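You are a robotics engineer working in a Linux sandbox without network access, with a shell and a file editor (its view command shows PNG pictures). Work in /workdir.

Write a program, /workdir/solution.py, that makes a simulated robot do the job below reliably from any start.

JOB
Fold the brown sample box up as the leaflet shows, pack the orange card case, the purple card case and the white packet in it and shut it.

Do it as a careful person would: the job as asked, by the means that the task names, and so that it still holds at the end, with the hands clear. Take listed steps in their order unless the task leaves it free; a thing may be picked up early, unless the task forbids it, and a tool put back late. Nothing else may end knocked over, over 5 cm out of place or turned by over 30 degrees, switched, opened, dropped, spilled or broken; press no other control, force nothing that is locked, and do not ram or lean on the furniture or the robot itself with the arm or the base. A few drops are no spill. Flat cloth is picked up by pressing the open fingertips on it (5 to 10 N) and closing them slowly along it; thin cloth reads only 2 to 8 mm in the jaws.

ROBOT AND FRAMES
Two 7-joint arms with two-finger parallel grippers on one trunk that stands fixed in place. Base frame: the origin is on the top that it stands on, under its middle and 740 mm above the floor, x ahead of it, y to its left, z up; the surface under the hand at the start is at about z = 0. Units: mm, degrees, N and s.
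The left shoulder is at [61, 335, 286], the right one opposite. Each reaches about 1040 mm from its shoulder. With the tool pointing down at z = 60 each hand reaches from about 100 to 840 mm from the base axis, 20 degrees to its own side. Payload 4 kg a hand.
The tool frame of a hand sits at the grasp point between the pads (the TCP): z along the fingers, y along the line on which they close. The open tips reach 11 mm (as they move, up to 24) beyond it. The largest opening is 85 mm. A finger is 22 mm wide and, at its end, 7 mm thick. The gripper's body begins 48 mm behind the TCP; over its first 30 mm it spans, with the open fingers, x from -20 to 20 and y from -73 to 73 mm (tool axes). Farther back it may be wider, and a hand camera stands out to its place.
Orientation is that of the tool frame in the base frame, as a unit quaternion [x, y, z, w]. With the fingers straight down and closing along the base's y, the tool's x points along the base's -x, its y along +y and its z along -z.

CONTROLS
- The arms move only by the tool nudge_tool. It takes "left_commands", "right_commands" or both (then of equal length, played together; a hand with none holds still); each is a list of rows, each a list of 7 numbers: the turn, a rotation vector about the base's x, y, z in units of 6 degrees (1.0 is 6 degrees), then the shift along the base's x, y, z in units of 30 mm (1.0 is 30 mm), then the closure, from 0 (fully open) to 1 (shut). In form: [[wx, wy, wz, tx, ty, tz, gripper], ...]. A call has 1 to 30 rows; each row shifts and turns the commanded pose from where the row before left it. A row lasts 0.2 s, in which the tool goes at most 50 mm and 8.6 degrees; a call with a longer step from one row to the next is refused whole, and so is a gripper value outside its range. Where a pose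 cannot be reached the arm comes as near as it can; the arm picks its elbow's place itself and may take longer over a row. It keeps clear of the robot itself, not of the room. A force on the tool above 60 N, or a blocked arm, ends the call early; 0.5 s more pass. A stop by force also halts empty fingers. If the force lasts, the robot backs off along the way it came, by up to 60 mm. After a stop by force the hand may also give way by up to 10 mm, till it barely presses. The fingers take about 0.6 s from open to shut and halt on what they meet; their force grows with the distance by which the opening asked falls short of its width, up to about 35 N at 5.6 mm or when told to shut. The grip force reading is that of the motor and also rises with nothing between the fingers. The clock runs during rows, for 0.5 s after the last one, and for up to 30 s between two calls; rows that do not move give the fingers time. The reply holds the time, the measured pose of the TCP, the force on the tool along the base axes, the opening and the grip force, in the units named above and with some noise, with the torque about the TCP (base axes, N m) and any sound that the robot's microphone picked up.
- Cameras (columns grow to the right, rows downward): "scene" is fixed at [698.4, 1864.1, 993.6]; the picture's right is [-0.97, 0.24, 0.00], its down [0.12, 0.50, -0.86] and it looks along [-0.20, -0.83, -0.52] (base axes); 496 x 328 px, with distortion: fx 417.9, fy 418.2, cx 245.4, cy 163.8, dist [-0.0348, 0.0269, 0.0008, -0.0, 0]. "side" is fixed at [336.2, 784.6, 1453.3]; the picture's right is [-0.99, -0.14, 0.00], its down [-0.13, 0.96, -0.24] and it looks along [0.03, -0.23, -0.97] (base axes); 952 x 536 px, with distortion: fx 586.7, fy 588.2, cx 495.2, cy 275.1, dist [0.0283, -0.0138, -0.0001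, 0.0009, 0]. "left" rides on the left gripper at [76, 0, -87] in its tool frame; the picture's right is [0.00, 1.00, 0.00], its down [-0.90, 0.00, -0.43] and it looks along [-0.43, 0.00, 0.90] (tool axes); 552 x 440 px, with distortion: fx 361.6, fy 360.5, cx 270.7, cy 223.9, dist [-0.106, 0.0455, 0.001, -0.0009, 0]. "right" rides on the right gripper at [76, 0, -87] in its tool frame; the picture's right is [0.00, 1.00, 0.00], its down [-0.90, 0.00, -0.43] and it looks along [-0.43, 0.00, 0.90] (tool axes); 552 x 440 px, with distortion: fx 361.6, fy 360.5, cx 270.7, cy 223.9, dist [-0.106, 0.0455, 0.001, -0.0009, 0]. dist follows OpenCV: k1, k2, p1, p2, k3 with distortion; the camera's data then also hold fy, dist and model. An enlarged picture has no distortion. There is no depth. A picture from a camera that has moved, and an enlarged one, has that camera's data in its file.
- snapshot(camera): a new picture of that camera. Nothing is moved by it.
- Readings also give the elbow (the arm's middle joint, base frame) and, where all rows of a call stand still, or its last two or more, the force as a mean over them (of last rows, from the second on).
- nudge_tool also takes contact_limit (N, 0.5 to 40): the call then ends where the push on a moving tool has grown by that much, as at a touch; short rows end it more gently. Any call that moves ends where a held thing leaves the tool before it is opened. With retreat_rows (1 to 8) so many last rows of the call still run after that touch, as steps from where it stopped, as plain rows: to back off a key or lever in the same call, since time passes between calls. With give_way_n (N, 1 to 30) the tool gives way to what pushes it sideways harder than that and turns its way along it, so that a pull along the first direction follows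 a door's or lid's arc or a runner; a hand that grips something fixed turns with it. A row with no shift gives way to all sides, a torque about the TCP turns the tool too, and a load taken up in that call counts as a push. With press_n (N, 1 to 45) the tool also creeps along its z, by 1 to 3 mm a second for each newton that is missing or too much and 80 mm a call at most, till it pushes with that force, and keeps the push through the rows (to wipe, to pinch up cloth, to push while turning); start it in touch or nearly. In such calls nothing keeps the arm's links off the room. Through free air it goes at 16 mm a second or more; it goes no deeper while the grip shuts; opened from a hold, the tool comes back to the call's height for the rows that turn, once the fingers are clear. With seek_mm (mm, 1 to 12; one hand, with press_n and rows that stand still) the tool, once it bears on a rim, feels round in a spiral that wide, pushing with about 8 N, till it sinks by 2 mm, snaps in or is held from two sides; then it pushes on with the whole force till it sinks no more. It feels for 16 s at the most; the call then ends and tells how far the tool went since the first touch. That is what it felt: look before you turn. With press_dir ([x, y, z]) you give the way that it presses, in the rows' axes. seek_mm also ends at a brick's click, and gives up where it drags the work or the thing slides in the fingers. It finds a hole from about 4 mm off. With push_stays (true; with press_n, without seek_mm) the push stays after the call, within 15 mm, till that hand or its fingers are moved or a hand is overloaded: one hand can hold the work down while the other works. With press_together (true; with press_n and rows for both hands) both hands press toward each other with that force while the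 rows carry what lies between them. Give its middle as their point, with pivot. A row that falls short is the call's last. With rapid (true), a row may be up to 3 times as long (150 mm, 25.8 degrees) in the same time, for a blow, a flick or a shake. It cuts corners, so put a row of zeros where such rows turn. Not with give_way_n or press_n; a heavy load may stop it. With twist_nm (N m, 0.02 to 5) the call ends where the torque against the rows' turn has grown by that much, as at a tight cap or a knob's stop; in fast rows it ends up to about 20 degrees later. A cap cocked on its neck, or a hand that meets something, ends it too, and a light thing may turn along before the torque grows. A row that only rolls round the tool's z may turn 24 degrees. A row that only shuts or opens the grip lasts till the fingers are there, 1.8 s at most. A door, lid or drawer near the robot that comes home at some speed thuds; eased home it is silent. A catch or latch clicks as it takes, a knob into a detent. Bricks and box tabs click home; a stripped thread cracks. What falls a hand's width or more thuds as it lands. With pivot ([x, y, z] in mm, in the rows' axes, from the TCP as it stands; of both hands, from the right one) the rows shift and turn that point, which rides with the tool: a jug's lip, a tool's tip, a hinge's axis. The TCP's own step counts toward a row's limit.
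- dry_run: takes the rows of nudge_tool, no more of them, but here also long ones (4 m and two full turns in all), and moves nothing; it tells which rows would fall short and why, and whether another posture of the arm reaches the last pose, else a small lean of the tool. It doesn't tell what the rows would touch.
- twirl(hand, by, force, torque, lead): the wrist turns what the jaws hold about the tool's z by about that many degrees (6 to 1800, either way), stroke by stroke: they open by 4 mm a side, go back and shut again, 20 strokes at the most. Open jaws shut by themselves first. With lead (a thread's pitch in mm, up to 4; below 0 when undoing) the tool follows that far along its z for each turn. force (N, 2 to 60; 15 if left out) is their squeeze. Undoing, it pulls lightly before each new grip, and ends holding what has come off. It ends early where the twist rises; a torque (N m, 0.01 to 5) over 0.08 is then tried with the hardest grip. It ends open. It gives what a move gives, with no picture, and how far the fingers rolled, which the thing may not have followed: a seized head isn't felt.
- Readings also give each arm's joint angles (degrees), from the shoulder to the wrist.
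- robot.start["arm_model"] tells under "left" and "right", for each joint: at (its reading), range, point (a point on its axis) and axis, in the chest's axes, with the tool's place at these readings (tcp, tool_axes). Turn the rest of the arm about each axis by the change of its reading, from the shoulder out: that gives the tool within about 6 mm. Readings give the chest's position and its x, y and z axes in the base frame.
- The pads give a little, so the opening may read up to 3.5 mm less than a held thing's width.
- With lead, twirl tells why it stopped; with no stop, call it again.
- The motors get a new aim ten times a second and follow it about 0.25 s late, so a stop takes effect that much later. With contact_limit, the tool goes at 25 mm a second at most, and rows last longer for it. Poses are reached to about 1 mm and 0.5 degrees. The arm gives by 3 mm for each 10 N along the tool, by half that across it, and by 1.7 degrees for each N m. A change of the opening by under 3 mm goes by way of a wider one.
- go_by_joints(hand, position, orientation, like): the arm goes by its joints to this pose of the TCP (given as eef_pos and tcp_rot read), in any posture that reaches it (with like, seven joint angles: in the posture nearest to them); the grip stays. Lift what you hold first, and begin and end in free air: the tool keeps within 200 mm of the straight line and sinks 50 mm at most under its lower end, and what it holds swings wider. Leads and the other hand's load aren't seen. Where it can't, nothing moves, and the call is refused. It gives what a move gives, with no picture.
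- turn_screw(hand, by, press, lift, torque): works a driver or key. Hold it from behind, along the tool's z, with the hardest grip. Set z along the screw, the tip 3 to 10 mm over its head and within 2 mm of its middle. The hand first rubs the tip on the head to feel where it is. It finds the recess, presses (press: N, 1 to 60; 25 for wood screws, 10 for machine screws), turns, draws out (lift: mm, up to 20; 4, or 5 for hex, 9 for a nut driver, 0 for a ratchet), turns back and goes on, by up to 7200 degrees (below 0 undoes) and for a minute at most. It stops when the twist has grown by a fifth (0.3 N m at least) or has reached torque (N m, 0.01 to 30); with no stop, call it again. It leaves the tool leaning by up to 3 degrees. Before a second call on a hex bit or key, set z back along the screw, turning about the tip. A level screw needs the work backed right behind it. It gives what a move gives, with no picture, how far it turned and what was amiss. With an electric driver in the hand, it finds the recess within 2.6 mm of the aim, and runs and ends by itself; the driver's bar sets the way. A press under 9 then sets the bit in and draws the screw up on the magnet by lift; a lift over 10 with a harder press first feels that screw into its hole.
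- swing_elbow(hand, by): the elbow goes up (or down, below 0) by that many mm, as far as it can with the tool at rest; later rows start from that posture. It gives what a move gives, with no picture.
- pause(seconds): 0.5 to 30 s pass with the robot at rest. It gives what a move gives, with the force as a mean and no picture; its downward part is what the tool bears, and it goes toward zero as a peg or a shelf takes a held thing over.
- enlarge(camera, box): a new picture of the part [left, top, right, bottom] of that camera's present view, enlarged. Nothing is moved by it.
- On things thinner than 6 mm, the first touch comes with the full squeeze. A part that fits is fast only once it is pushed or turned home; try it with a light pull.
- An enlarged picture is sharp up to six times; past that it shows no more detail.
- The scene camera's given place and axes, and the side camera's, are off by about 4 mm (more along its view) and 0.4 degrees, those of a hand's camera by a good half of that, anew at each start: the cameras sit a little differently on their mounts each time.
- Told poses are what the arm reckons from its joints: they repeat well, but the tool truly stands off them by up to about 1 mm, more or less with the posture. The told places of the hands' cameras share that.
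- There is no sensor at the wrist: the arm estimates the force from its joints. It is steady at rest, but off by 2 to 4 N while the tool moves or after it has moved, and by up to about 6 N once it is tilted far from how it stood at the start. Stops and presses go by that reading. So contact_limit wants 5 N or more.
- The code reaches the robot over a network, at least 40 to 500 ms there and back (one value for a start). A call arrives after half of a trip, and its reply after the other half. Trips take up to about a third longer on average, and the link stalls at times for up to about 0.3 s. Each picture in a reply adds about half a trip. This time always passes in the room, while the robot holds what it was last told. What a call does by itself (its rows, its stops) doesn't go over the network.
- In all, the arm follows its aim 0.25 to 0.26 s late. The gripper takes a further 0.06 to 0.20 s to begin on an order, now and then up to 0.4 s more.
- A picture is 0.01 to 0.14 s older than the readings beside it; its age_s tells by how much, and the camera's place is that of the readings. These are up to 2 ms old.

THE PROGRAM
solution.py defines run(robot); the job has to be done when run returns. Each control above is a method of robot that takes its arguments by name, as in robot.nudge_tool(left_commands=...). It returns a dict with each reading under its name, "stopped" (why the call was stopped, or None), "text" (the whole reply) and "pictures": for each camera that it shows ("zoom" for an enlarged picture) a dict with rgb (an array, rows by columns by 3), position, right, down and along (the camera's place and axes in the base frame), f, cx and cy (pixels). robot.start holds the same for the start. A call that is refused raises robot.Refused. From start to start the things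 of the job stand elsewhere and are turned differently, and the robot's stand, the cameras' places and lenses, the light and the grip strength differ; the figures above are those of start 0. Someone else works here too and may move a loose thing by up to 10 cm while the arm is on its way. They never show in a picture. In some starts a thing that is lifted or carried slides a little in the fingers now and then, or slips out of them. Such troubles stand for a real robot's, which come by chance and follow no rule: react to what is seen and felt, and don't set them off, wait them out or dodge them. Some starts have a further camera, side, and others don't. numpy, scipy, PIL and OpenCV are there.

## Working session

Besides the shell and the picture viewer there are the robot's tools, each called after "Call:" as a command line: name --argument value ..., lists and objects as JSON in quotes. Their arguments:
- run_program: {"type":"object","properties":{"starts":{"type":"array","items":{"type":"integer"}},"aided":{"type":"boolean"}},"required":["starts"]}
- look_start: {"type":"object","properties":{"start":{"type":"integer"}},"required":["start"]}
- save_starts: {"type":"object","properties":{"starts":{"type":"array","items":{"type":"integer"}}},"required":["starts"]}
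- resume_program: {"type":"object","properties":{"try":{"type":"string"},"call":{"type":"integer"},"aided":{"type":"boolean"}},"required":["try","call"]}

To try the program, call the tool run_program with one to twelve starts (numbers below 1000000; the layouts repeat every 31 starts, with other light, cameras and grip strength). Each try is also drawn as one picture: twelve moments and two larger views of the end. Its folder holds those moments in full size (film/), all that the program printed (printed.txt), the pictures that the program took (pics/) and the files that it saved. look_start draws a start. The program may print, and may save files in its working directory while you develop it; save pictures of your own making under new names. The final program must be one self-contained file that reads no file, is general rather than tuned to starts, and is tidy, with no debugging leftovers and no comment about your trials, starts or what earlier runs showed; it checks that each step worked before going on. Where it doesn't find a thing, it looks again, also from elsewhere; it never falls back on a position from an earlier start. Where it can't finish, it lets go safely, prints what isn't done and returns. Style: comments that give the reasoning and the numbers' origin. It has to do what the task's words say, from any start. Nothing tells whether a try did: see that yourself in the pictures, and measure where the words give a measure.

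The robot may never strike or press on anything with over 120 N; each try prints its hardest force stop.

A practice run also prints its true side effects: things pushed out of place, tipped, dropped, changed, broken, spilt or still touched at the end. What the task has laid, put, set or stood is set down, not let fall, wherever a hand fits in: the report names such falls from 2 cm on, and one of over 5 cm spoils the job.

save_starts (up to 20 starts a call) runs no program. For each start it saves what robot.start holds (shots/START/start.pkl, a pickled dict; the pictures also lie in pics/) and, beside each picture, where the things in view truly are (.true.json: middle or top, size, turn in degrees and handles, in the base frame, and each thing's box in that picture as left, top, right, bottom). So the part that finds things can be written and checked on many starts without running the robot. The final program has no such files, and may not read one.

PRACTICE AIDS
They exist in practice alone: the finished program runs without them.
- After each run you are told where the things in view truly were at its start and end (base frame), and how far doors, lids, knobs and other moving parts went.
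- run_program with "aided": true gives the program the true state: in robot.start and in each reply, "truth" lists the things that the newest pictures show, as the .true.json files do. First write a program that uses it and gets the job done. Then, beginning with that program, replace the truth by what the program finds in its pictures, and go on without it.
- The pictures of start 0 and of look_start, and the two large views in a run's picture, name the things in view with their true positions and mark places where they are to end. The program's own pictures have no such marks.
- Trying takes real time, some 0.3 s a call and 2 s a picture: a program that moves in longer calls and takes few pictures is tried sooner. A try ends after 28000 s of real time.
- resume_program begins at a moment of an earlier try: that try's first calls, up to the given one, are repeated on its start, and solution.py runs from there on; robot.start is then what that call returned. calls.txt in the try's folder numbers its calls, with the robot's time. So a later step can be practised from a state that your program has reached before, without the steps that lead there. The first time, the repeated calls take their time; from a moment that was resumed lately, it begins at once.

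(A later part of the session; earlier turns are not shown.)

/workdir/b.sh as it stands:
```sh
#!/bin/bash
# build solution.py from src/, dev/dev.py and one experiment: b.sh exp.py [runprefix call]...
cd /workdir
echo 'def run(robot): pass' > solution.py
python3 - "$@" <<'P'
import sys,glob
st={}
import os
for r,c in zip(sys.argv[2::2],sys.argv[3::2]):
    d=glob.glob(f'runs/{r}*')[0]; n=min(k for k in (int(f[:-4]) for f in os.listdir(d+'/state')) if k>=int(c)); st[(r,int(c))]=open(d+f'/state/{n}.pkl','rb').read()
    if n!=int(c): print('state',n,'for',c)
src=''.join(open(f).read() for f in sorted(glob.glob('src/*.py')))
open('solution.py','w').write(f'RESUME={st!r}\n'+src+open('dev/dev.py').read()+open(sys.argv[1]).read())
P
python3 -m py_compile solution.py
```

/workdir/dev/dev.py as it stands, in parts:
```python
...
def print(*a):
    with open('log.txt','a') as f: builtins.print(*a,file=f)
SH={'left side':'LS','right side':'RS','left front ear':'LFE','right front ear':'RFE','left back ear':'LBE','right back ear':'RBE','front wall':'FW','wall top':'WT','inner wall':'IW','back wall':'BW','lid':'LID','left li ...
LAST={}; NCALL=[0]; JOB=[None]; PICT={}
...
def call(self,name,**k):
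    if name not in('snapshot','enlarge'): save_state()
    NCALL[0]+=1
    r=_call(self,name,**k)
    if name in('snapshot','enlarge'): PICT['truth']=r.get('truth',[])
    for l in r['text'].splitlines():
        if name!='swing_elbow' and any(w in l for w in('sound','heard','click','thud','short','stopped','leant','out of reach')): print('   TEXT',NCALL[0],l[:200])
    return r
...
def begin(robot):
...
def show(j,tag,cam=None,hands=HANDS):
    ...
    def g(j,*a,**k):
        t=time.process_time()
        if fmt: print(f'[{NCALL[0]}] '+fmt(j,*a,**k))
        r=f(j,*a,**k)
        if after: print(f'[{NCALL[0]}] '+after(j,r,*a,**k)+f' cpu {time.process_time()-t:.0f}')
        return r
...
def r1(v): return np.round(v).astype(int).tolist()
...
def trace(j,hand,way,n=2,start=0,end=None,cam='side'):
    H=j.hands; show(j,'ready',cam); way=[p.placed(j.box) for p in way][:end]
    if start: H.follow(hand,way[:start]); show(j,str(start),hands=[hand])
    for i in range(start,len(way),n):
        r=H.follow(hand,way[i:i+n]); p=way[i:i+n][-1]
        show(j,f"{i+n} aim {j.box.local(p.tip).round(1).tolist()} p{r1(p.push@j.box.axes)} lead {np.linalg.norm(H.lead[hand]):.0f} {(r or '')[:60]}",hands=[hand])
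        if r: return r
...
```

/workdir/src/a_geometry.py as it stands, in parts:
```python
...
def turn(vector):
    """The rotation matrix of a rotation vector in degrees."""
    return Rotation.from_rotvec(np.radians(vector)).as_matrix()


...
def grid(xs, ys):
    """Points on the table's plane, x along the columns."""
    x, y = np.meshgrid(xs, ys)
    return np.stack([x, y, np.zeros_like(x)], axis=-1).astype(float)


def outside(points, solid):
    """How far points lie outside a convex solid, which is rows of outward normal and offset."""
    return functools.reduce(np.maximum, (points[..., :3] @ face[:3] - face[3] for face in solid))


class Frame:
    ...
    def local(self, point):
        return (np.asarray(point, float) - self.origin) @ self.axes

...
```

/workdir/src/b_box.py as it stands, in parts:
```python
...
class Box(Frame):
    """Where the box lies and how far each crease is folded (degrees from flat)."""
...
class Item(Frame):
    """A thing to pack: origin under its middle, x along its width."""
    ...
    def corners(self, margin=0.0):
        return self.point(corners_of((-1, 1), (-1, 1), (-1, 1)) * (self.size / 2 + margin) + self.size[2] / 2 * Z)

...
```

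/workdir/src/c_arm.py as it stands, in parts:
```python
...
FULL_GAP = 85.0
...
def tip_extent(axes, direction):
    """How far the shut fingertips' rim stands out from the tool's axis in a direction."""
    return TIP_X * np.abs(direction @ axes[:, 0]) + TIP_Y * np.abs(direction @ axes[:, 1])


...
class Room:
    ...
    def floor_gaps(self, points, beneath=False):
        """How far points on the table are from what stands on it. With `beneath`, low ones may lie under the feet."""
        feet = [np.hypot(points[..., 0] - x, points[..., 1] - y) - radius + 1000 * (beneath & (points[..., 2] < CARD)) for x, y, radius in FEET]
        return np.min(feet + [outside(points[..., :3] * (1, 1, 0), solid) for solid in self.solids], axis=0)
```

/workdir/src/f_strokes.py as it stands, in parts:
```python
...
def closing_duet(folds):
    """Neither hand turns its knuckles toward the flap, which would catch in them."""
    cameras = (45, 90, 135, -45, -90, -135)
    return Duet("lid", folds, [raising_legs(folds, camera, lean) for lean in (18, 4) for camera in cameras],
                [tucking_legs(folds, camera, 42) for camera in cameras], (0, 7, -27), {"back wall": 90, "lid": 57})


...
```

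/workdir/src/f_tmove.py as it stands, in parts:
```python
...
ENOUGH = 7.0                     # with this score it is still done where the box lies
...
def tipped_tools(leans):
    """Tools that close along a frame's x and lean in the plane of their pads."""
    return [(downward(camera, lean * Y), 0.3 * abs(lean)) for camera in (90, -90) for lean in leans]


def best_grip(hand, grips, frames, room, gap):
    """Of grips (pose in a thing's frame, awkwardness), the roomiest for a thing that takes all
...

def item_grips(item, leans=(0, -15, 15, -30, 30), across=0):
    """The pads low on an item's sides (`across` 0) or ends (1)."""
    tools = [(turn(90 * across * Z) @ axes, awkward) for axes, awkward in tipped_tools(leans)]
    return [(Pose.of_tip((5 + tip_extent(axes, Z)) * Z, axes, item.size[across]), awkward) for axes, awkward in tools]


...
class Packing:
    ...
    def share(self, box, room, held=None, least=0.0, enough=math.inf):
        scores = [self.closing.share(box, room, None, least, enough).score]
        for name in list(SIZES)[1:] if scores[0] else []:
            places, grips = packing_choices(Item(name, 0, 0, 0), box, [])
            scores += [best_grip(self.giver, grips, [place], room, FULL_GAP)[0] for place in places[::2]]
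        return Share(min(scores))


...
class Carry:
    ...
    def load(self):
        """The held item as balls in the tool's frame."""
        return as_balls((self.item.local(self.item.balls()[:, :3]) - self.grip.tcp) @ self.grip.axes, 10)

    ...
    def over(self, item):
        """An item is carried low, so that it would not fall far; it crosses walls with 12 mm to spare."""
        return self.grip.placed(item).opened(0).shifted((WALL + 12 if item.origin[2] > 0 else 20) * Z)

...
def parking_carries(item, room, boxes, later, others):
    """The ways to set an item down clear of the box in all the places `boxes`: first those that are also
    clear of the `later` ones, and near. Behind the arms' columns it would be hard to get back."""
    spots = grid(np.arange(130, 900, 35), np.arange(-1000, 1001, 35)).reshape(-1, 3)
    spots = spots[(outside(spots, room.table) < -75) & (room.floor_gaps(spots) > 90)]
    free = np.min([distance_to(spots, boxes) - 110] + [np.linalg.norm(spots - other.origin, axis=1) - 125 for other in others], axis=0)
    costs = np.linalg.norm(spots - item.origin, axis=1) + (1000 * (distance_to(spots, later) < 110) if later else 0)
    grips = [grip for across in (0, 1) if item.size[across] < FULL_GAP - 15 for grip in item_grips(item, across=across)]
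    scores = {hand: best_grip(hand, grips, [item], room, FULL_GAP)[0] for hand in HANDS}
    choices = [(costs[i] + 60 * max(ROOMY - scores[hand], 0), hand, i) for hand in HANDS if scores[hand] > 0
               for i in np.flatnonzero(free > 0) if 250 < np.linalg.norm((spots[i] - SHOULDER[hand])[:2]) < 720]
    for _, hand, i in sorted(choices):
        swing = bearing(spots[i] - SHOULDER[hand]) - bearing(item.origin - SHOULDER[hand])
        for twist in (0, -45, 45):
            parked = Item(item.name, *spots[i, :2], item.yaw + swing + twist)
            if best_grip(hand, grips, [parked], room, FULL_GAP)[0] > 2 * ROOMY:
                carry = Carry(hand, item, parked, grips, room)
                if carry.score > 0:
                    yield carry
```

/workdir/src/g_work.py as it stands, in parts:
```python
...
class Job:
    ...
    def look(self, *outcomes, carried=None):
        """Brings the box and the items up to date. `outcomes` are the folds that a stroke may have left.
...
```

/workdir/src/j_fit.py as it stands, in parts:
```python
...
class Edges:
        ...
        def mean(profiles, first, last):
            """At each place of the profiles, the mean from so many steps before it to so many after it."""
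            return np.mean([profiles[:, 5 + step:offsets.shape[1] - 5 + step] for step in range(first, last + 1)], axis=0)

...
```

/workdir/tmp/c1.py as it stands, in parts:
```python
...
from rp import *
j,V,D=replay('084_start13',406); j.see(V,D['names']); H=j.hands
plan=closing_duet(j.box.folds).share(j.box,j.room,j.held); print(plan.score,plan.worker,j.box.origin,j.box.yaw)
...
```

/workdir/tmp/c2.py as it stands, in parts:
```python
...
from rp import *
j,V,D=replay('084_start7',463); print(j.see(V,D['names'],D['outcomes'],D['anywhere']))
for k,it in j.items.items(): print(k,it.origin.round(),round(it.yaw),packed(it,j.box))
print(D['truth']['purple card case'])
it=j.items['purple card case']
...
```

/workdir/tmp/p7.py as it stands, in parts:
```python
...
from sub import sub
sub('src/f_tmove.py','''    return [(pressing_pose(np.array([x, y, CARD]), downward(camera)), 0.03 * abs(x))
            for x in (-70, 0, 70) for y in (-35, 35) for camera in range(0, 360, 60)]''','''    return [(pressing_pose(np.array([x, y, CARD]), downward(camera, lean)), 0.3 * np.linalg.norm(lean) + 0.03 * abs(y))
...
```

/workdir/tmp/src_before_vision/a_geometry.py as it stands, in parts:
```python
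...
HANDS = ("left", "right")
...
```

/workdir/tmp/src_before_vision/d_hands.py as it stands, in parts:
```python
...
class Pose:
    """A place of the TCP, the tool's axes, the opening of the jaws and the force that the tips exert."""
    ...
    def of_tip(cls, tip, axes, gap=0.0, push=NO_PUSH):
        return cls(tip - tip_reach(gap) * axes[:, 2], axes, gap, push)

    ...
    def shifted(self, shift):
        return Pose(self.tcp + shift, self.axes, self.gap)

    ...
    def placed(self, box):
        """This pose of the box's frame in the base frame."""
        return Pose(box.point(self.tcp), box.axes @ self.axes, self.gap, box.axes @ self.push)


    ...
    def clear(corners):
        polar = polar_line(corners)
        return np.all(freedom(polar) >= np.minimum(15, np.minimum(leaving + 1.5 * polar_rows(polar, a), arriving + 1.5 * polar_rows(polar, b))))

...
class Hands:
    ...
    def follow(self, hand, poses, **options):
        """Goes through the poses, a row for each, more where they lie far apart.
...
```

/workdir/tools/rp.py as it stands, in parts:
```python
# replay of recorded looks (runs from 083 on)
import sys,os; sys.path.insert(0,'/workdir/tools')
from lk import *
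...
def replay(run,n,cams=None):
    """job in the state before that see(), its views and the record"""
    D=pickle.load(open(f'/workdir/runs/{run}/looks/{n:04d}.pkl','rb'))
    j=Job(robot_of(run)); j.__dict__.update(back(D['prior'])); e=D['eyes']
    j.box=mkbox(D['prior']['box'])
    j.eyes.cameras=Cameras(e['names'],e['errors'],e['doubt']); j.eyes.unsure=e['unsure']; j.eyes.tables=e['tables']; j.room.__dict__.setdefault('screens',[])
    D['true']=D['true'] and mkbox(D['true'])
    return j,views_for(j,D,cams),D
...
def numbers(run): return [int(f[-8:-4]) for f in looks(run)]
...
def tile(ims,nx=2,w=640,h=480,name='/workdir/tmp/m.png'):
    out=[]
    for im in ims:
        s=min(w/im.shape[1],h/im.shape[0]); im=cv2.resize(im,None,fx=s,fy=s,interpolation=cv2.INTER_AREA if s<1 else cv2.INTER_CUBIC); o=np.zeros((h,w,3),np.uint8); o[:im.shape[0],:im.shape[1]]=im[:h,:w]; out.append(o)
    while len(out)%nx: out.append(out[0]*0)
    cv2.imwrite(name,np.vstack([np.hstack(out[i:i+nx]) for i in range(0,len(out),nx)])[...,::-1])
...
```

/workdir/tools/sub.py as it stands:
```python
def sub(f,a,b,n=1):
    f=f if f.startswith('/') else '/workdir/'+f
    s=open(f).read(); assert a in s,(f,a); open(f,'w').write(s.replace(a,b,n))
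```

View /workdir/tmp/m.png

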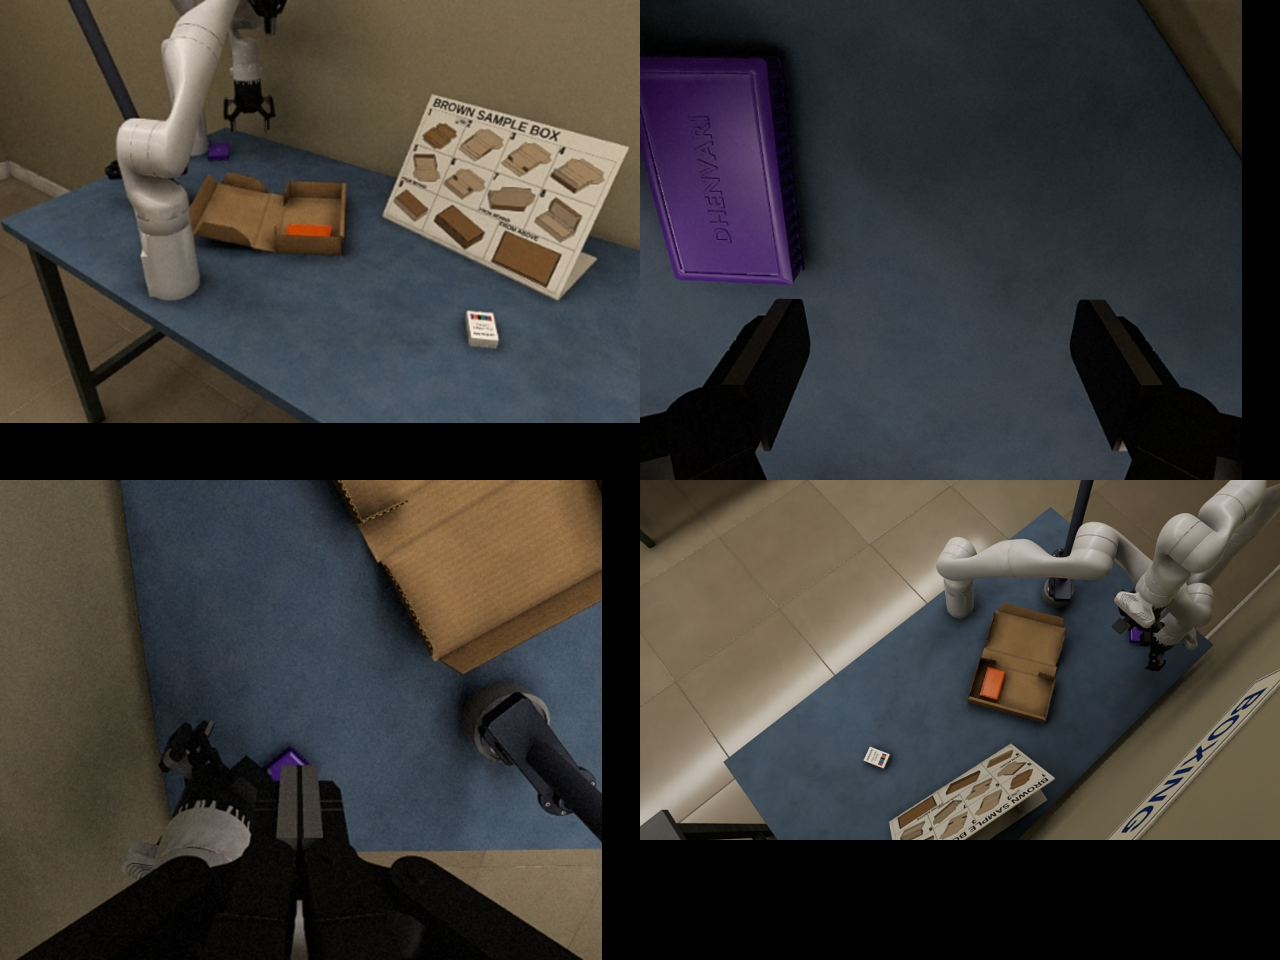

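```bash
cd /workdir; cat > tmp/c3.py <<'E'
import sys; sys.path.insert(0,'/workdir/tools')
from rp import *
def more(item,across,leans,offs):
    along=(Y,X)[across]*item.size[1-across]
    return [(g.shifted(o*along),a+25*abs(o)) for g,a in item_grips(item,leans,across) for o in offs]
for run in ('084_start7','084_start0'):
    j,V,D=replay(run,numbers(run)[3]); room=j.room
    spots=grid(np.arange(-100,900,40),np.arange(-1000,1001,40)).reshape(-1,3)
    spots=spots[(outside(spots,room.table)<-45)&(room.floor_gaps(spots)>35)]
    for name in ('purple card case',):
        R=[]
        for p in spots:
            r=[]
            for yaw in (0,45,90,135):
                it=Item(name,*p[:2],yaw)
                if room.floor_gaps(it.corners()).min()<0: continue
                a=max(best_grip(h,item_grips(it),[it],room,FULL_GAP)[0] for h in HANDS)
                b=a if a>5 else max(best_grip(h,more(it,0,(0,-15,15,-30,30,-45,45),(0,-.3,.3)),[it],room,FULL_GAP)[0] for h in HANDS)
                r.append((a>0,b>0))
            R.append(np.array(r).mean(0) if r else (np.nan,np.nan))
        R=np.array(R)
        xs=sorted(set(spots[:,0]));ys=sorted(set(spots[:,1]),reverse=True)
        for x in xs[::-1]:
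            print(f'{x:5.0f}',' | '.join(''.join((lambda i:' ' if not len(i) or np.isnan(R[i[0],k]) else '.' if R[i[0],k]==1 else str(int(R[i[0],k]*4)))(np.flatnonzero((spots[:,0]==x)&(spots[:,1]==y))) for y in ys) for k in (0,1)))
        print(ys[0],ys[-1])
it=Item('purple card case',138,287,-2); j,V,D=replay('084_start7',463)
print([best_grip(h,more(it,0,(0,-15,15,-30,30,-45,45),(0,-.3,.3)),[it],j.room,FULL_GAP)[0] for h in HANDS])
E
timeout 500 python3 tmp/c3.py; cat tmp/v10a.txt
```

```text
  860                       012222       |                       122222      
  820                        132222      |                        333222     
  780                        2..3222     |                        ....332    
  740                        .....332    |                        .....333   
  700                       .......333   |                       .......333  
  660                     ..........333  |                     ..........333 
  620                    ............333 |                    ............333
  580           20      ..............33 |           20      ..............33
  540          2.3    .................  |          2..    ................. 
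  500         2....  .................   |         2....  .................  
  460        3.......................    |        3.......................   
  420       3.......................     |       3.......................    
  380      3.......................      |      3.......................     
  340     3.......................       |     3.......................      
  300    3.......................        |    3.......................       
  260   3.......................         |   3.......................        
  220  1.......................          |  2.......................         
  180 113...............33....           | 12......................          
  140 00 0.............0 03..            | 12 ............... ....           
  100     0..... .....0    2             |     ...... ......    .            
   60     2....   ....2                  |     2....   ....2                 
   20     0...     ...0                  |     ....     ....                 
  -20     ....     ....0                 |     ....     .....                
  -60      ...     .....                 |      ...     .....                
 -100       .3.   .3.3.                  |       .3.   .3...                 
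400.0 -920.0
  860       22222333332                   |       22223333332                  
  820      2222333333331                  |      2223333333332                 
  780     2223..........2                 |     233...........3                
  740    233.............2                |    333.............3               
  700   333...............3               |   333...............3              
  660  333.................3              |  333.................3             
  620 333...................2             | 333...................2            
  580  3...................30             |  3....................0            
  540   ...................               |   ...................              
  500    .................                |    .................               
  460     ................                |     ................               
  420      ................               |      ................              
  380       ...............               |       ...............              
  340        ...............              |        ...............             
  300         ...............             |         ...............            
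  260          ..............        0    |          ..............        0   
  220           ..............       00   |           ..............       00  
  180            ...33.........     0110  |            ..............     0120 
  140             .30 0........0   00 000 |             ... ..........   12 010
  100                  0..... .. 230      |                  ...... .. ..2     
   60                  2....   ....2      |                  2....   ....2     
   20                  0...     ...0      |                  ....     ....     
  -20                 0....     ....0     |                 .....     .....    
  -60                  ....     ....      |                  ....     ....     
 -100                   3.3.   .3.3       |                   ..3.   .3..      
920.0 -440.0
[np.float64(8.387530517578126), np.float64(8.387530517578126)]
  0/7 0.4 -0.2 -0.03  RFE*-54+54(s3) t1.6
  0/8 0.2 -0.2 -0.06  RFE-29+29(s3) t0.7
  0/74 -0.7 0.4 0.15 shut [22, 3, 14, 21] true 88 34 11 37 50 t5.3
```

```bash
cd /workdir; grep -n -A12 "^\[39[0-9]\] == lid\|== lid$" runs/084_start13/log.txt | head -40 | cut -c1-330; cat runs/084_start13/printed.txt | tail; cat > tmp/c4.py <<'E'
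import sys; sys.path.insert(0,'/workdir/tools')
from rp import *
ims=[]
for n in (406,414):
    j,V,D=replay('084_start13',n); ims+=[v.rgb for v in V]
tile(ims,4,480,400)
E
python3 tmp/c4.py
```

```text
106:[394] == lid
107-[400] look t=635 d[-0.1, 0.3] -0.0 box [475.0, -251.2] y50.2  !WT90/81 !IW90/98 cpu 0
108-[406] look t=641 d[0.1, 0.4] -0.0 box [474.7, -250.9] y50.2  !WT90/81 !IW90/98 f[1, -8, 26] cpu 0
109-[406]    plan 13 worker left cam -135 hold [0, -72, 48] z[0.0, 0.67, -0.74] cpu 1
110-   TEXT 408 stopped in row 7 (left hand): the force on the tool passed its limit at 68 N (the readings are from after the stop); the commanded pose is now the measured one
111-[408]    BACK OFF left stopped in row 7 (left hand): the force on the tool passed its limit at 68 N (the readings are from after the stop); the commanded pose is now the measured one at [0, 10, 152] f[-2, 6, 2]
112-[414] look t=656 d[-0.0, -1.2] 0.1 box [475.7, -251.7] y50.3 BW=18 LID=33 !WT90/81 !IW90/98 cpu 3
113:[414] == lid
114-[420] look t=666 d[-0.4, 0.5] -0.1 box [475.0, -251.6] y50.2  !WT90/81 !IW90/98 cpu 0
115-[425] look t=671 d[0.1, 0.7] -0.0 box [474.5, -251.1] y50.1  !WT90/81 !IW90/98 f[0, -10, 24] cpu 0
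116-[425]    plan 33 worker left cam -135 hold [0, -72, 48] z[0.0, 0.67, -0.74] cpu 1
117-[439] look t=709 d[0.4, 22.7] -0.1 box [457.3, -236.2] y50.1 BW=90 LID=85 FL=87 !WT90/81 !IW90/98 !FL87/47 !LBE80/90 cpu 3
118:[439] == lid
119-[445] look t=718 d[0.1, -0.2] -0.0 box [457.5, -236.3] y50.1  !WT90/81 !IW90/98 !FL87/47 cpu 0
120-[450] look t=723 d[0.1, 1.0] 0.0 box [456.8, -235.5] y50.1  !WT90/81 !IW90/98 !FL87/47 f[0, -10, 27] cpu 0
121-[450]    plan 34 worker left cam -135 hold [0, -72, 48] z[0.0, 0.67, -0.74] cpu 1
122-[464] look t=757 d[-0.3, 3.4] -0.5 box [454.0, -233.6] y49.6 BW=86 FL=28 !LBE80/89 cpu 3
123:[464] == lid
124-[470] look t=766 d[0.2, -0.5] 0.0 box [454.4, -233.8] y49.6  !LBE80/89 cpu 0
125-[475] look t=771 d[-0.2, 0.4] 0.0 box [453.9, -233.7] y49.6 BW=91 FL=50 !LBE80/90 f[1, -13, 26] cpu 0
126-[475]    plan 33 worker left cam -135 hold [0, -72, 48] z[0.0, 0.67, -0.74] cpu 1
127-[489] look t=806 d[0.1, 4.8] -0.6 box [450.3, -230.5] y49.0 BW=87 FL=28 !LBE80/89 cpu 3
128-Not done: shutting it. Reason: the lid would not stay shut
129-cpu 66.467110118
```

View /workdir/tmp/m.png

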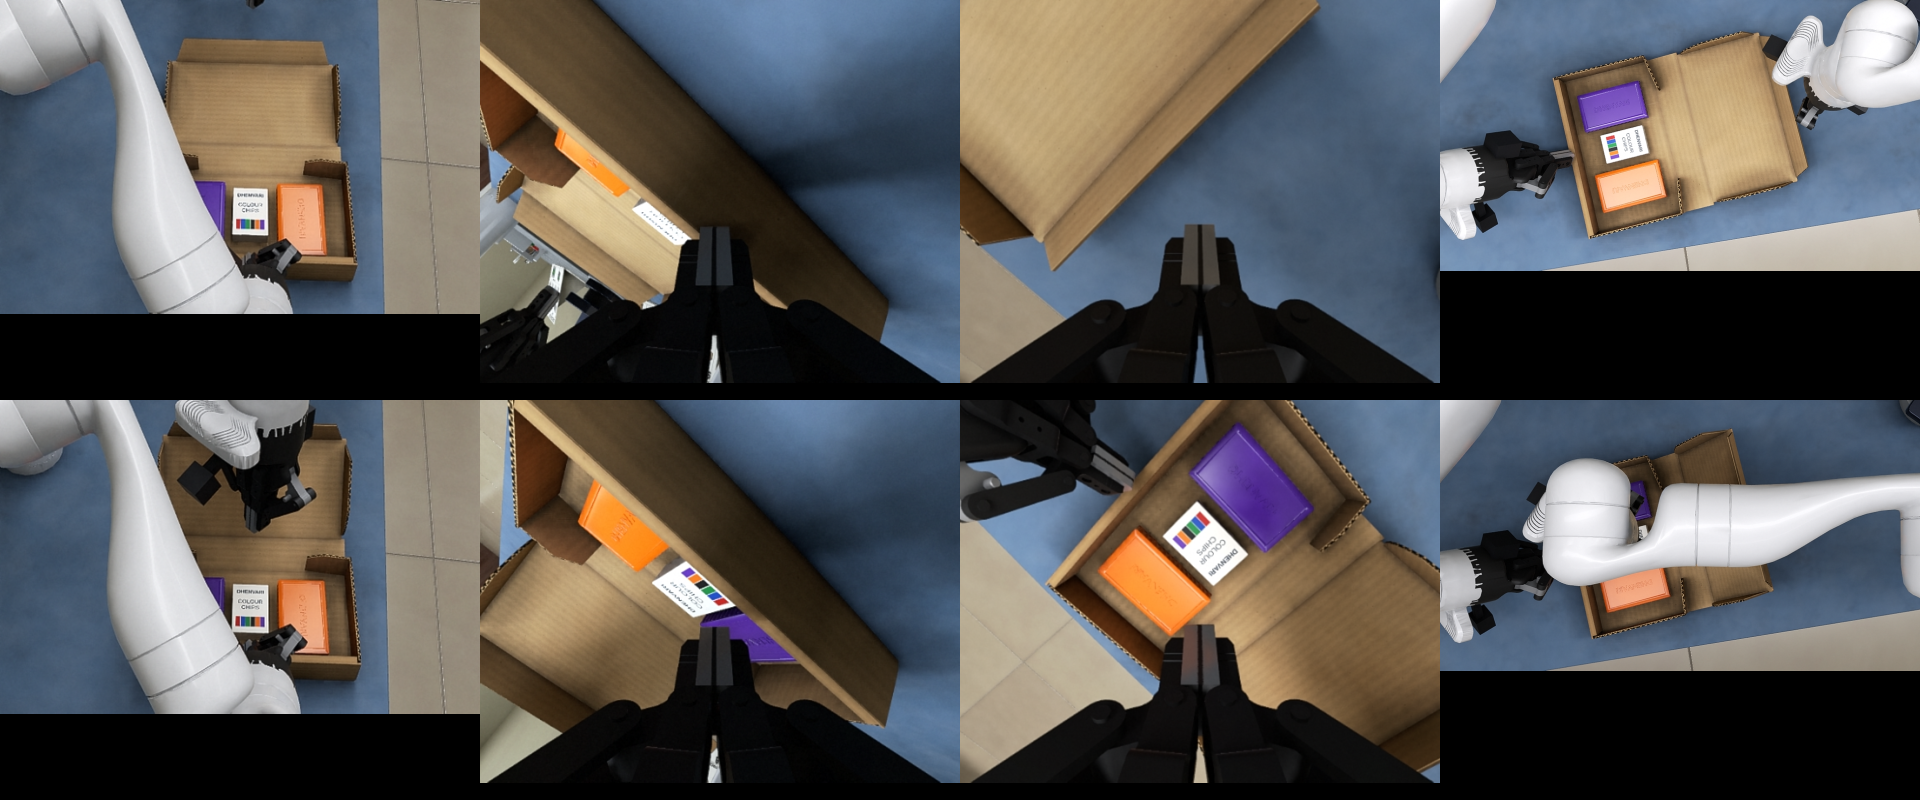

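```bash
cd /workdir; python3 - <<'E'
import sys; sys.path.insert(0,'tools')
from sub import sub
sub('src/f_tmove.py','''def item_grips(item, leans=(0, -15, 15, -30, 30), across=0):
    """The pads low on an item's sides (`across` 0) or ends (1)."""
    tools = [(turn(90 * across * Z) @ axes, awkward) for axes, awkward in tipped_tools(leans)]
    return [(Pose.of_tip((5 + tip_extent(axes, Z)) * Z, axes, item.size[across]), awkward) for axes, awkward in tools]
''','''def item_grips(item, leans, across=0, offsets=(0,)):
    """The pads low on an item's sides (`across` 0) or ends (1), off their middle by these shares of their length."""
    tools = [(turn(90 * across * Z) @ axes, awkward) for axes, awkward in tipped_tools(leans)]
    return [(Pose.of_tip(offset * item.size * (Y, X)[across] + (5 + tip_extent(axes, Z)) * Z, axes, item.size[across]), awkward + 40 * abs(offset))
            for axes, awkward in tools for offset in offsets]
''')
sub('src/f_tmove.py','''    grips = [grip for across in (0, 1) if item.size[across] < FULL_GAP - 15 for grip in item_grips(item, across=across)]
    scores = {hand: best_grip(hand, grips, [item], room, FULL_GAP)[0] for hand in HANDS}
''','''    # Close by a column or a wall, an item is taken by one end and with the hand leaning far over.
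    for leans, offsets in (((0, -15, 15, -30, 30), (0,)), ((0, -15, 15, -30, 30, -45, 45), (0, -0.3, 0.3))):
        grips = [grip for across in (0, 1) if item.size[across] < FULL_GAP - 15 for grip in item_grips(item, leans, across, offsets)]
        scores = {hand: best_grip(hand, grips, [item], room, FULL_GAP)[0] for hand in HANDS}
        if max(scores.values()) > ENOUGH:
            break
''')
E
cat > dev/h2.py <<'E'
LIMIT=1500
def main(robot):
    j=begin(robot); j.look(); H=j.hands
    plan=closing_duet(j.box.folds).share(j.box,j.room,j.held); print(plan.score,plan.worker,j.box.folds)
    LAST.clear()
    r=trace(j,plan.worker,plan.legs[0],n=2,start=14)
    for c in('side','left','right'): H.call('snapshot',camera=c)
    show(j,'end','side')
E
./b.sh dev/h2.py 084_start13 406; cat tmp/v10a.txt
```

```text
  0/7 0.4 -0.2 -0.03  RFE*-54+54(s3) t1.6
  0/8 0.2 -0.2 -0.06  RFE-29+29(s3) t0.7
  0/74 -0.7 0.4 0.15 shut [22, 3, 14, 21] true 88 34 11 37 50 t5.3
  0/77 -0.5 0.4 -0.30 shut [20, 16, 0, 17] true 13 34 11 37 51 t5.3
  0/80 -0.3 1.1 0.09 shut [25, 6, 14, 24] true 88 39 11 45 49 LID*39+6(s2) FL*54-5(s3) t4.6
  0/83 -0.8 0.2 0.02 shut [22, 18, 0, 16] true 15 39 12 43 49 t4.6
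0 rms [0.34 0.57 0.11] first [-0.3 -1.1 -0.3] fold rms 9.3 items 158 [0.5 0.3] cpu 50
  1/81 0.2 0.3 0.24 shut [0, 0, 0, 0] true 87 93 88 93 85 t0.7
1 rms [0.53 0.44 0.09] first [ 0.2 -0.8 -0.1] fold rms 0.8 items 93 [0.7 0.4] cpu 28
```

Call:
resume_program --try "084_start13" --call 406 --aided true

```text
start 13: the program ran to its end; ended at 670 s after 27 calls; force stops 0; side effects: samples front is still touched; samples roll is still touched; samples lid is still touched; picture: runs/085_start13/film.png
truly, at the start (base frame, mm): brown sample box middle [274.0, -120.0, 2.0], turned 156.0 degrees; orange card case middle [515.0, -406.0, 9.0], turned 158.0 degrees; brown sample box inside top [273.0, -121.0, 3.0], turned 156.0 degrees; purple card case middle [398.0, -512.0, 9.0], turned 135.0 degrees; white packet middle [194.0, -367.0, 13.0], turned -66.0 degrees; brown sample box inner wall middle [334.0, 13.0, 2.0], turned to -0.0 degrees (shut 90.0, open 0.0); brown sample box wall top middle [323.0, -10.0, 2.0], turned to -0.0 degrees (shut 90.0, open 0.0); brown sample box front wall middle [313.0, -34.0, 2.0], turned to -0.0 degrees (shut 90.0, open 0.0); brown sample box left front ear middle [445.0, -91.0, 2.0], turned to 0.0 degrees (shut 90.0, open 0.0); brown sample box left side middle [405.0, -179.0, 2.0], turned to 0.0 degrees (shut 90.0, open 0.0); brown sample box left lid wing middle [319.0, -345.0, 2.0], turned to 0.0 degrees (shut 90.0, open 0.0); brown sample box right front ear middle [183.0, 28.0, 2.0], turned to -0.0 degrees (shut 90.0, open 0.0); brown sample box right side middle [143.0, -60.0, 2.0], turned to 0.0 degrees (shut 90.0, open 0.0); brown sample box left back ear middle [366.0, -264.0, 2.0], turned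 to 0.0 degrees (shut 90.0, open 0.0); brown sample box back wall middle [235.0, -206.0, 2.0], turned to -0.0 degrees (shut 90.0, open 0.0); brown sample box lid flap middle [163.0, -364.0, 2.0], turned to -0.0 degrees (shut 90.0, open 0.0)
truly, at the end (base frame, mm): brown sample box middle [474.0, -250.0, 2.0], turned 50.0 degrees; orange card case middle [513.0, -201.0, 12.0], turned -130.0 degrees; brown sample box inside top [473.0, -249.0, 3.0], turned 50.0 degrees; purple card case middle [433.0, -298.0, 12.0], turned 50.0 degrees; white packet middle [468.0, -246.0, 13.0], turned 50.0 degrees; brown sample box wall top middle [526.0, -293.0, 47.0], turned to 81.2 degrees (shut 90.0, open 0.0); brown sample box lid middle [463.0, -241.0, 82.0], turned to 57.6 degrees (shut 90.0, open 0.0); brown sample box front wall middle [529.0, -296.0, 24.0], turned to 90.6 degrees (shut 90.0, open 0.0); brown sample box inner wall middle [523.0, -291.0, 25.0], turned to 97.7 degrees (shut 90.0, open 0.0); brown sample box lid flap middle [519.0, -288.0, 110.0], turned to 53.0 degrees (shut 90.0, open 0.0); brown sample box back wall middle [419.0, -204.0, 24.0], turned to 90.5 degrees (shut 90.0, open 0.0); brown sample box right front ear middle [586.0, -222.0, 24.0], turned to 90.0 degrees (shut 90.0, open 0.0); brown sample box left lid wing middle [396.0, -339.0, 69.0], turned to 87.6 degrees (shut 90.0, open 0.0); brown sample box right lid wing middle [547.0, -158.0, 69.0], turned to 87.5 degrees (shut 90.0, open 0.0); brown sample box left back ear middle [360.0, -281.0, 24.0], turned to 90.0 degrees (shut 90.0, open 0.0); brown sample box right back ear middle [483.0, -133.0, 24.0], turned to 90.0 degrees (shut 90.0, open 0.0)
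truly, parts that move: brown sample box inner wall turns from 90 (shut) to 0 (open) degrees: -0 at the start, -0 to 107.3 on the way, 97.7 at the end; brown sample box wall top turns from 90 (shut) to 0 (open) degrees: -0 at the start, -0 to 87.8 on the way, 81.2 at the end; brown sample box front wall turns from 90 (shut) to 0 (open) degrees: -0 at the start, -0 to 90.6 on the way, 90.6 at the end; brown sample box left front ear turns from 90 (shut) to 0 (open) degrees: 0 at the start, -26.2 to 106.9 on the way, 90.8 at the end; brown sample box left side turns from 90 (shut) to 0 (open) degrees: 0 at the start, 0 to 146.5 on the way, 88.8 at the end; brown sample box left lid wing turns from 90 (shut) to 0 (open) degrees: 0 at the start, 0 to 87.7 on the way, 87.6 at the end; brown sample box right front ear turns from 90 (shut) to 0 (open) degrees: -0 at the start, -33.8 to 139.3 on the way, 90 at the end; brown sample box right side turns from 90 (shut) to 0 (open) degrees: 0 at the start, 0 to 146.9 on the way, 89.6 at the end
```

```bash
cd /workdir; cut -c1-250 runs/085_start13/log.txt; cat tmp/v10a.txt | tail -22
```

```text
resume ('084_start13', 406)
[410] look t=643 d[-0.3, 0.2] -0.0 box [474.4, -251.0] y50.1 FW=90 WT=90 IW=90 BW=7 FL=54 LS=89 LFE=90 LBE=79 LW=87 RS=90 RFE=90 RBE=83 RW=87 f[1, -8, 25] cpu 0
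11.474878148696327 left {'floor': 0.0, 'front wall': np.float64(90.38803978982159), 'wall top': np.float64(89.99984122417135), 'inner wall': np.float64(90.0), 'back wall': np.float64(7.137513094249657), 'lid': np.float64(0.16986750224519748), 'lid fl
[411] ready t=643 box [474.7, -250.6] y50.4 FW=91 WT=81 IW=98 FL=53 LS=89 LW=88 RS=90 RFE=90 RBE=83 RW=88 | l [0.7, 296.4, 100.2] f[-4, 1, -2] | r [0.5, -72.5, 47.1] f[1, -8, 25]
[412] 14 d[0.3, 0.3] 0.3 BW=24 LID=13 FL=77 RBE=0 | l [-0.3, 232.9, 84.0] f[-1, 6, 0]
[413] 16 aim [0.0, 211.9, 109.4] p[0, -2, 2] lead 2  d[0.3, 0.5] 0.2 BW=27 LID=23 FL=62 | l [-0.5, 210.7, 111.1] f[-1, 3, -1]
[414] 18 aim [0.0, 185.2, 132.1] p[0, -2, 1] lead 2  d[0.3, 0.5] 0.2 BW=39 FL=53 | l [-0.3, 184.0, 133.6] f[-1, 6, 0]
[415] 20 aim [-0.0, 154.6, 149.2] p[0, -2, 1] lead 2  d[0.3, 0.5] 0.2 BW=51 | l [0.1, 152.4, 150.6] f[-2, 4, 0]
[416] 22 aim [0.0, 121.3, 160.0] p[0, -3, 0] lead 2  d[0.3, 0.5] 0.2 BW=63 | l [0.2, 119.2, 161.7] f[-1, 3, 1]
[417] 24 aim [0.0, 88.2, 162.9] p[0, -3, 0] lead 2  d[0.3, 0.5] 0.2 BW=74 | l [-0.0, 86.8, 163.6] f[-2, 5, 1]
[418] 26 aim [-0.0, 56.6, 160.5] p[0, -2, -1] lead 1  d[0.2, 0.7] 0.1 BW=86 LID=20 | l [0.8, 54.7, 160.7] f[-4, 4, 0]
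[419] 28 aim [0.0, 42.8, 156.3] p[0, -2, -1] lead 1  d[0.2, 0.7] 0.1 BW=90 | l [0.1, 42.0, 156.2] f[-4, 5, -1]
[420] 30 aim [0.0, 27.8, 149.6] p[0, -2, -1] lead 1  d[0.2, 0.7] 0.1 LID=28 | l [-0.2, 26.4, 149.3] f[-2, 5, 1]
[421] 32 aim [-0.0, 13.9, 140.8] p[0, -2, -2] lead 1  d[0.3, 0.8] 0.0 LID=36 | l [0.0, 12.7, 140.4] f[-3, 5, 2]
[422] 34 aim [0.0, 9.9, 121.5] p[0, -2, -2] lead 2  d[0.3, 0.8] 0.0 LID=45 | l [0.2, 8.9, 120.8] f[-2, 1, 0]
[423] 36 aim [0.0, 11.2, 102.2] p[0, -2, -3] lead 2  d[0.5, 1.0] -0.0 LID=53 LS=0 LBE=90 RS=0 RBE=90 | l [-0.1, 10.4, 100.6] f[-4, 2, 2]
[424] 38 aim [0.0, 19.5, 89.1] p[0, -2, -3] lead 3  d[0.5, 1.0] -0.0 LID=57 | l [0.2, 19.2, 87.8] f[-4, 1, 1]
[425] 40 aim [0.0, 25.8, 85.0] p[0, -2, -4] lead 3  d[0.5, 1.0] -0.0 LID=58 | l [0.1, 25.1, 83.0] f[-2, 1, 1]
[429] end t=668 box [474.0, -250.0] y50.1 FW=91 WT=81 IW=98 BW=90 LID=58 FL=53 LBE=90 LW=88 RFE=90 RBE=90 RW=88 | l [0.1, 25.1, 83.0] f[-2, 1, 1] | r [0.2, -72.2, 46.3] f[1, -9, 24]
1 rms [0.53 0.44 0.09] first [ 0.2 -0.8 -0.1] fold rms 0.8 items 93 [0.7 0.4] cpu 28
  6/54 0.6 1.5 0.12  FL*10+10(s3) t0.4
  6/68 1.1 -0.2 0.03 shut [24, 11, 0, 20] true 12 39 8 44 18 FL*56-38(s1) RBE80+9(s2) t4.3
  6/69 0.6 1.0 0.13  LID39+9(s1) FL56-31(s2) t1.2
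  6/70 0.7 1.2 0.15  FL56-26(s1) t0.5
  6/71 0.6 -0.0 0.12 shut [23, 11, 9, 14] true 12 42 16 38 60 RBE80+10(s3) t0.8
  6/74 0.6 1.0 0.06 shut [26, 16, 17, 25] true 88 43 12 44 56 t5.6
  6/77 0.1 0.3 -0.06 shut [20, 9, 9, 15] true 13 42 12 43 102 FL*57+45(s7) RBE79+10(s2) t4.9
6 rms [0.63 0.61 0.12] first [ 0.6 -1.6 -0.1] fold rms 9.7 items 28 [1.1 0.4] cpu 44
  25/70 0.1 -0.5 0.04 shut [9, 3, 0, 22] true 12 39 12 40 53 t5.3
  25/73 -0.1 0.5 -0.03 shut [14, 3, 17, 23] true 88 44 4 54 43 LID*44+10(s3) FL*54-10(s3) t5.7
  25/74 -0.2 0.3 0.04  FL54-25(s2) t0.4
  25/75 -0.3 0.5 0.09  FL54-25(s2) t0.4
  25/76 0.0 -0.1 0.30 shut [10, 3, 0, 19] true 12 44 11 46 52 t5.4
  25/79 0.5 -0.2 -0.09 shut [11, 0, 0, 19] true 12 83 11 85 85 FL*54+31(s7) LBE80+9(s2) t6.2
25 rms [0.43 0.44 0.1 ] first [-1.2  0.6  0.1] fold rms 6.2 items 110 [0.9 0.4] cpu 52
  7/70 0.1 -0.1 0.18 shut [15, 19, 20, 16] true 88 37 10 38 50 t6.4
  7/73 0.0 0.3 0.31 shut [15, 9, 18, 7] true 12 36 10 39 49 t5.6
  7/76 0.2 -0.6 0.11 shut [14, 18, 22, 14] true 88 69 24 70 98 FL*54+44(s2) t5.9
  7/77 -0.8 -0.3 0.13  FL53+51(s6) t1.0
  7/81 -0.0 0.2 0.20 shut [15, 10, 18, 8] true 13 43 12 44 51 t5.3
7 rms [0.3  0.33 0.2 ] first [-0.2 -0.1 -0.2] fold rms 7.3 items 164 [0.9 0.2] cpu 55
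```

```bash
cd /workdir; cat > tmp/c5.py <<'E'
import sys; sys.path.insert(0,'/workdir/tools')
from rp import *
for n in (406,414,425,439,450,464):
    D=pickle.load(open(f'/workdir/runs/084_start13/looks/{n:04d}.pkl','rb'))
    print(n,{SH[k[17:]]:t['now'] for k,t in D['truth'].items() if k[17:] in SH}); print('   est',{SH[k]:round(v) for k,v in D['after']['box']['folds'].items() if k in SH})
E
python3 tmp/c5.py
cat > dev/h2.py <<'E'
LIMIT=1500
def main(robot):
    j=begin(robot); H=j.hands
    j.box=Box(474.7,-250.9,50.2,j.box.folds)
    plan=closing_duet(j.box.folds).share(j.box,j.room,j.held); print(plan.score,plan.worker,{SH[k]:round(v) for k,v in j.box.folds.items() if k in SH})
    LAST.clear(); show(j,'start','side')
    leg=[p.placed(j.box) for p in plan.legs[0]]
    for a,b in ((0,29),(29,35),(35,36),(36,37),(37,41)):
        r=H.follow(plan.worker,leg[a:b]); show(j,f'{b} {r1(j.box.local(leg[min(b,len(leg))-1].tip))} {r}')
        if r: break
    for c in('side','left','right'): H.call('snapshot',camera=c)
    show(j,'end','side')
E
./b.sh dev/h2.py 084_start13 406
```

```text
406 {'WT': 81.2, 'FW': 90.6, 'IW': 97.7, 'FL': 52.9, 'LFE': 90.8, 'RFE': 90.0, 'LS': 88.8, 'RS': 90.2, 'LID': -0.2, 'RW': 87.6, 'LW': 87.6}
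   est {'T': 0, 'FW': 91, 'WT': 90, 'IW': 90, 'BW': 7, 'LID': 0, 'FL': 54, 'LS': 89, 'LFE': 90, 'LBE': 79, 'LW': 87, 'RS': 90, 'RFE': 90, 'RBE': 83, 'RW': 87}
414 {'WT': 81.0, 'FW': 89.4, 'IW': 98.0, 'RFE': 89.6, 'LFE': 89.6, 'RS': 89.1, 'LS': 88.7, 'FL': 53.0, 'RBE': 83.3, 'BW': 21.8, 'LBE': 79.9}
   est {'T': 0, 'FW': 90, 'WT': 90, 'IW': 90, 'BW': 18, 'LID': 33, 'FL': 53, 'LS': 89, 'LFE': 90, 'LBE': 79, 'LW': 86, 'RS': 90, 'RFE': 90, 'RBE': 83, 'RW': 86}
425 {'WT': 80.9, 'FW': 90.6, 'IW': 98.0, 'FL': 53.0, 'LFE': 90.8, 'RFE': 90.1, 'LID': 28.0, 'LS': 88.8, 'RS': 89.0, 'RW': 86.1, 'LW': 86.6}
   est {'T': 0, 'FW': 90, 'WT': 90, 'IW': 90, 'BW': 18, 'LID': 32, 'FL': 52, 'LS': 89, 'LFE': 90, 'LBE': 79, 'LW': 86, 'RS': 90, 'RFE': 90, 'RBE': 83, 'RW': 86}
439 {'FL': 46.9, 'WT': 80.8, 'FW': 89.4, 'IW': 98.1, 'BW': 90.3, 'LID': 83.7, 'LFE': 89.6, 'RFE': 89.6, 'LBE': 89.8, 'RBE': 89.8, 'LW': 88.5}
   est {'T': 0, 'FW': 90, 'WT': 90, 'IW': 90, 'BW': 90, 'LID': 85, 'FL': 87, 'LS': 91, 'LFE': 90, 'LBE': 80, 'LW': 86, 'RS': 91, 'RFE': 90, 'RBE': 83, 'RW': 86}
450 {'FL': 47.4, 'WT': 80.7, 'FW': 90.6, 'IW': 98.2, 'LID': 85.1, 'LFE': 90.1, 'RFE': 90.1, 'BW': 89.4, 'RW': 88.4, 'LW': 88.4, 'RBE': 89.5}
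   est {'T': 0, 'FW': 90, 'WT': 90, 'IW': 90, 'BW': 91, 'LID': 83, 'FL': 87, 'LS': 90, 'LFE': 90, 'LBE': 80, 'LW': 86, 'RS': 91, 'RFE': 90, 'RBE': 83, 'RW': 86}
464 {'FL': 24.3, 'WT': 89.1, 'IW': 90.0, 'FW': 89.4, 'LID': 85.9, 'BW': 86.5, 'RFE': 89.6, 'LFE': 89.6, 'LBE': 89.4, 'RBE': 89.4, 'RW': 88.6}
   est {'T': 0, 'FW': 90, 'WT': 90, 'IW': 90, 'BW': 86, 'LID': 86, 'FL': 28, 'LS': 91, 'LFE': 90, 'LBE': 80, 'LW': 86, 'RS': 91, 'RFE': 90, 'RBE': 83, 'RW': 86}
```

Call:
resume_program --try "084_start13" --call 406 --aided true

```text
start 13: the program ran to its end; ended at 661 s after 14 calls; force stops 0; side effects: samples front is still touched; samples roll is still touched; samples lid is still touched; picture: runs/086_start13/film.png
truly, at the start (base frame, mm): brown sample box middle [274.0, -120.0, 2.0], turned 156.0 degrees; orange card case middle [515.0, -406.0, 9.0], turned 158.0 degrees; brown sample box inside top [273.0, -121.0, 3.0], turned 156.0 degrees; purple card case middle [398.0, -512.0, 9.0], turned 135.0 degrees; white packet middle [194.0, -367.0, 13.0], turned -66.0 degrees; brown sample box inner wall middle [334.0, 13.0, 2.0], turned to -0.0 degrees (shut 90.0, open 0.0); brown sample box wall top middle [323.0, -10.0, 2.0], turned to -0.0 degrees (shut 90.0, open 0.0); brown sample box front wall middle [313.0, -34.0, 2.0], turned to -0.0 degrees (shut 90.0, open 0.0); brown sample box left front ear middle [445.0, -91.0, 2.0], turned to 0.0 degrees (shut 90.0, open 0.0); brown sample box left side middle [405.0, -179.0, 2.0], turned to 0.0 degrees (shut 90.0, open 0.0); brown sample box left lid wing middle [319.0, -345.0, 2.0], turned to 0.0 degrees (shut 90.0, open 0.0); brown sample box right front ear middle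 [183.0, 28.0, 2.0], turned to -0.0 degrees (shut 90.0, open 0.0); brown sample box right side middle [143.0, -60.0, 2.0], turned to 0.0 degrees (shut 90.0, open 0.0); brown sample box left back ear middle [366.0, -264.0, 2.0], turned to 0.0 degrees (shut 90.0, open 0.0); brown sample box back wall middle [235.0, -206.0, 2.0], turned to -0.0 degrees (shut 90.0, open 0.0); brown sample box lid flap middle [163.0, -364.0, 2.0], turned to -0.0 degrees (shut 90.0, open 0.0)
truly, at the end (base frame, mm): brown sample box middle [474.0, -250.0, 2.0], turned 50.0 degrees; orange card case middle [514.0, -201.0, 12.0], turned -130.0 degrees; brown sample box inside top [473.0, -249.0, 3.0], turned 50.0 degrees; purple card case middle [433.0, -298.0, 12.0], turned 50.0 degrees; white packet middle [468.0, -247.0, 13.0], turned 50.0 degrees; brown sample box wall top middle [526.0, -294.0, 47.0], turned to 81.2 degrees (shut 90.0, open 0.0); brown sample box lid middle [463.0, -241.0, 82.0], turned to 57.1 degrees (shut 90.0, open 0.0); brown sample box front wall middle [529.0, -296.0, 24.0], turned to 90.6 degrees (shut 90.0, open 0.0); brown sample box inner wall middle [523.0, -291.0, 25.0], turned to 97.7 degrees (shut 90.0, open 0.0); brown sample box lid flap middle [519.0, -288.0, 111.0], turned to 53.1 degrees (shut 90.0, open 0.0); brown sample box back wall middle [419.0, -205.0, 24.0], turned to 90.5 degrees (shut 90.0, open 0.0); brown sample box right front ear middle [586.0, -222.0, 24.0], turned to 90.0 degrees (shut 90.0, open 0.0); brown sample box left lid wing middle [396.0, -339.0, 69.0], turned to 87.6 degrees (shut 90.0, open 0.0); brown sample box right lid wing middle [547.0, -158.0, 69.0], turned to 87.5 degrees (shut 90.0, open 0.0); brown sample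 box left back ear middle [360.0, -281.0, 24.0], turned to 90.0 degrees (shut 90.0, open 0.0); brown sample box right back ear middle [483.0, -133.0, 24.0], turned to 90.0 degrees (shut 90.0, open 0.0)
truly, parts that move: brown sample box inner wall turns from 90 (shut) to 0 (open) degrees: -0 at the start, -0 to 97.7 on the way, 97.7 at the end; brown sample box wall top turns from 90 (shut) to 0 (open) degrees: -0 at the start, -0 to 81.2 on the way, 81.2 at the end; brown sample box front wall turns from 90 (shut) to 0 (open) degrees: -0 at the start, -0 to 90.6 on the way, 90.6 at the end; brown sample box left front ear turns from 90 (shut) to 0 (open) degrees: 0 at the start, 0 to 0 on the way, 0 at the end; brown sample box left side turns from 90 (shut) to 0 (open) degrees: 0 at the start, 0 to 88.8 on the way, 88.8 at the end; brown sample box left lid wing turns from 90 (shut) to 0 (open) degrees: 0 at the start, 0 to 87.6 on the way, 87.6 at the end; brown sample box right front ear turns from 90 (shut) to 0 (open) degrees: -0 at the start, -0 to 90 on the way, 90 at the end; brown sample box right side turns from 90 (shut) to 0 (open) degrees: 0 at the start, 0 to 90.2 on the way, 89.4 at the end
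```

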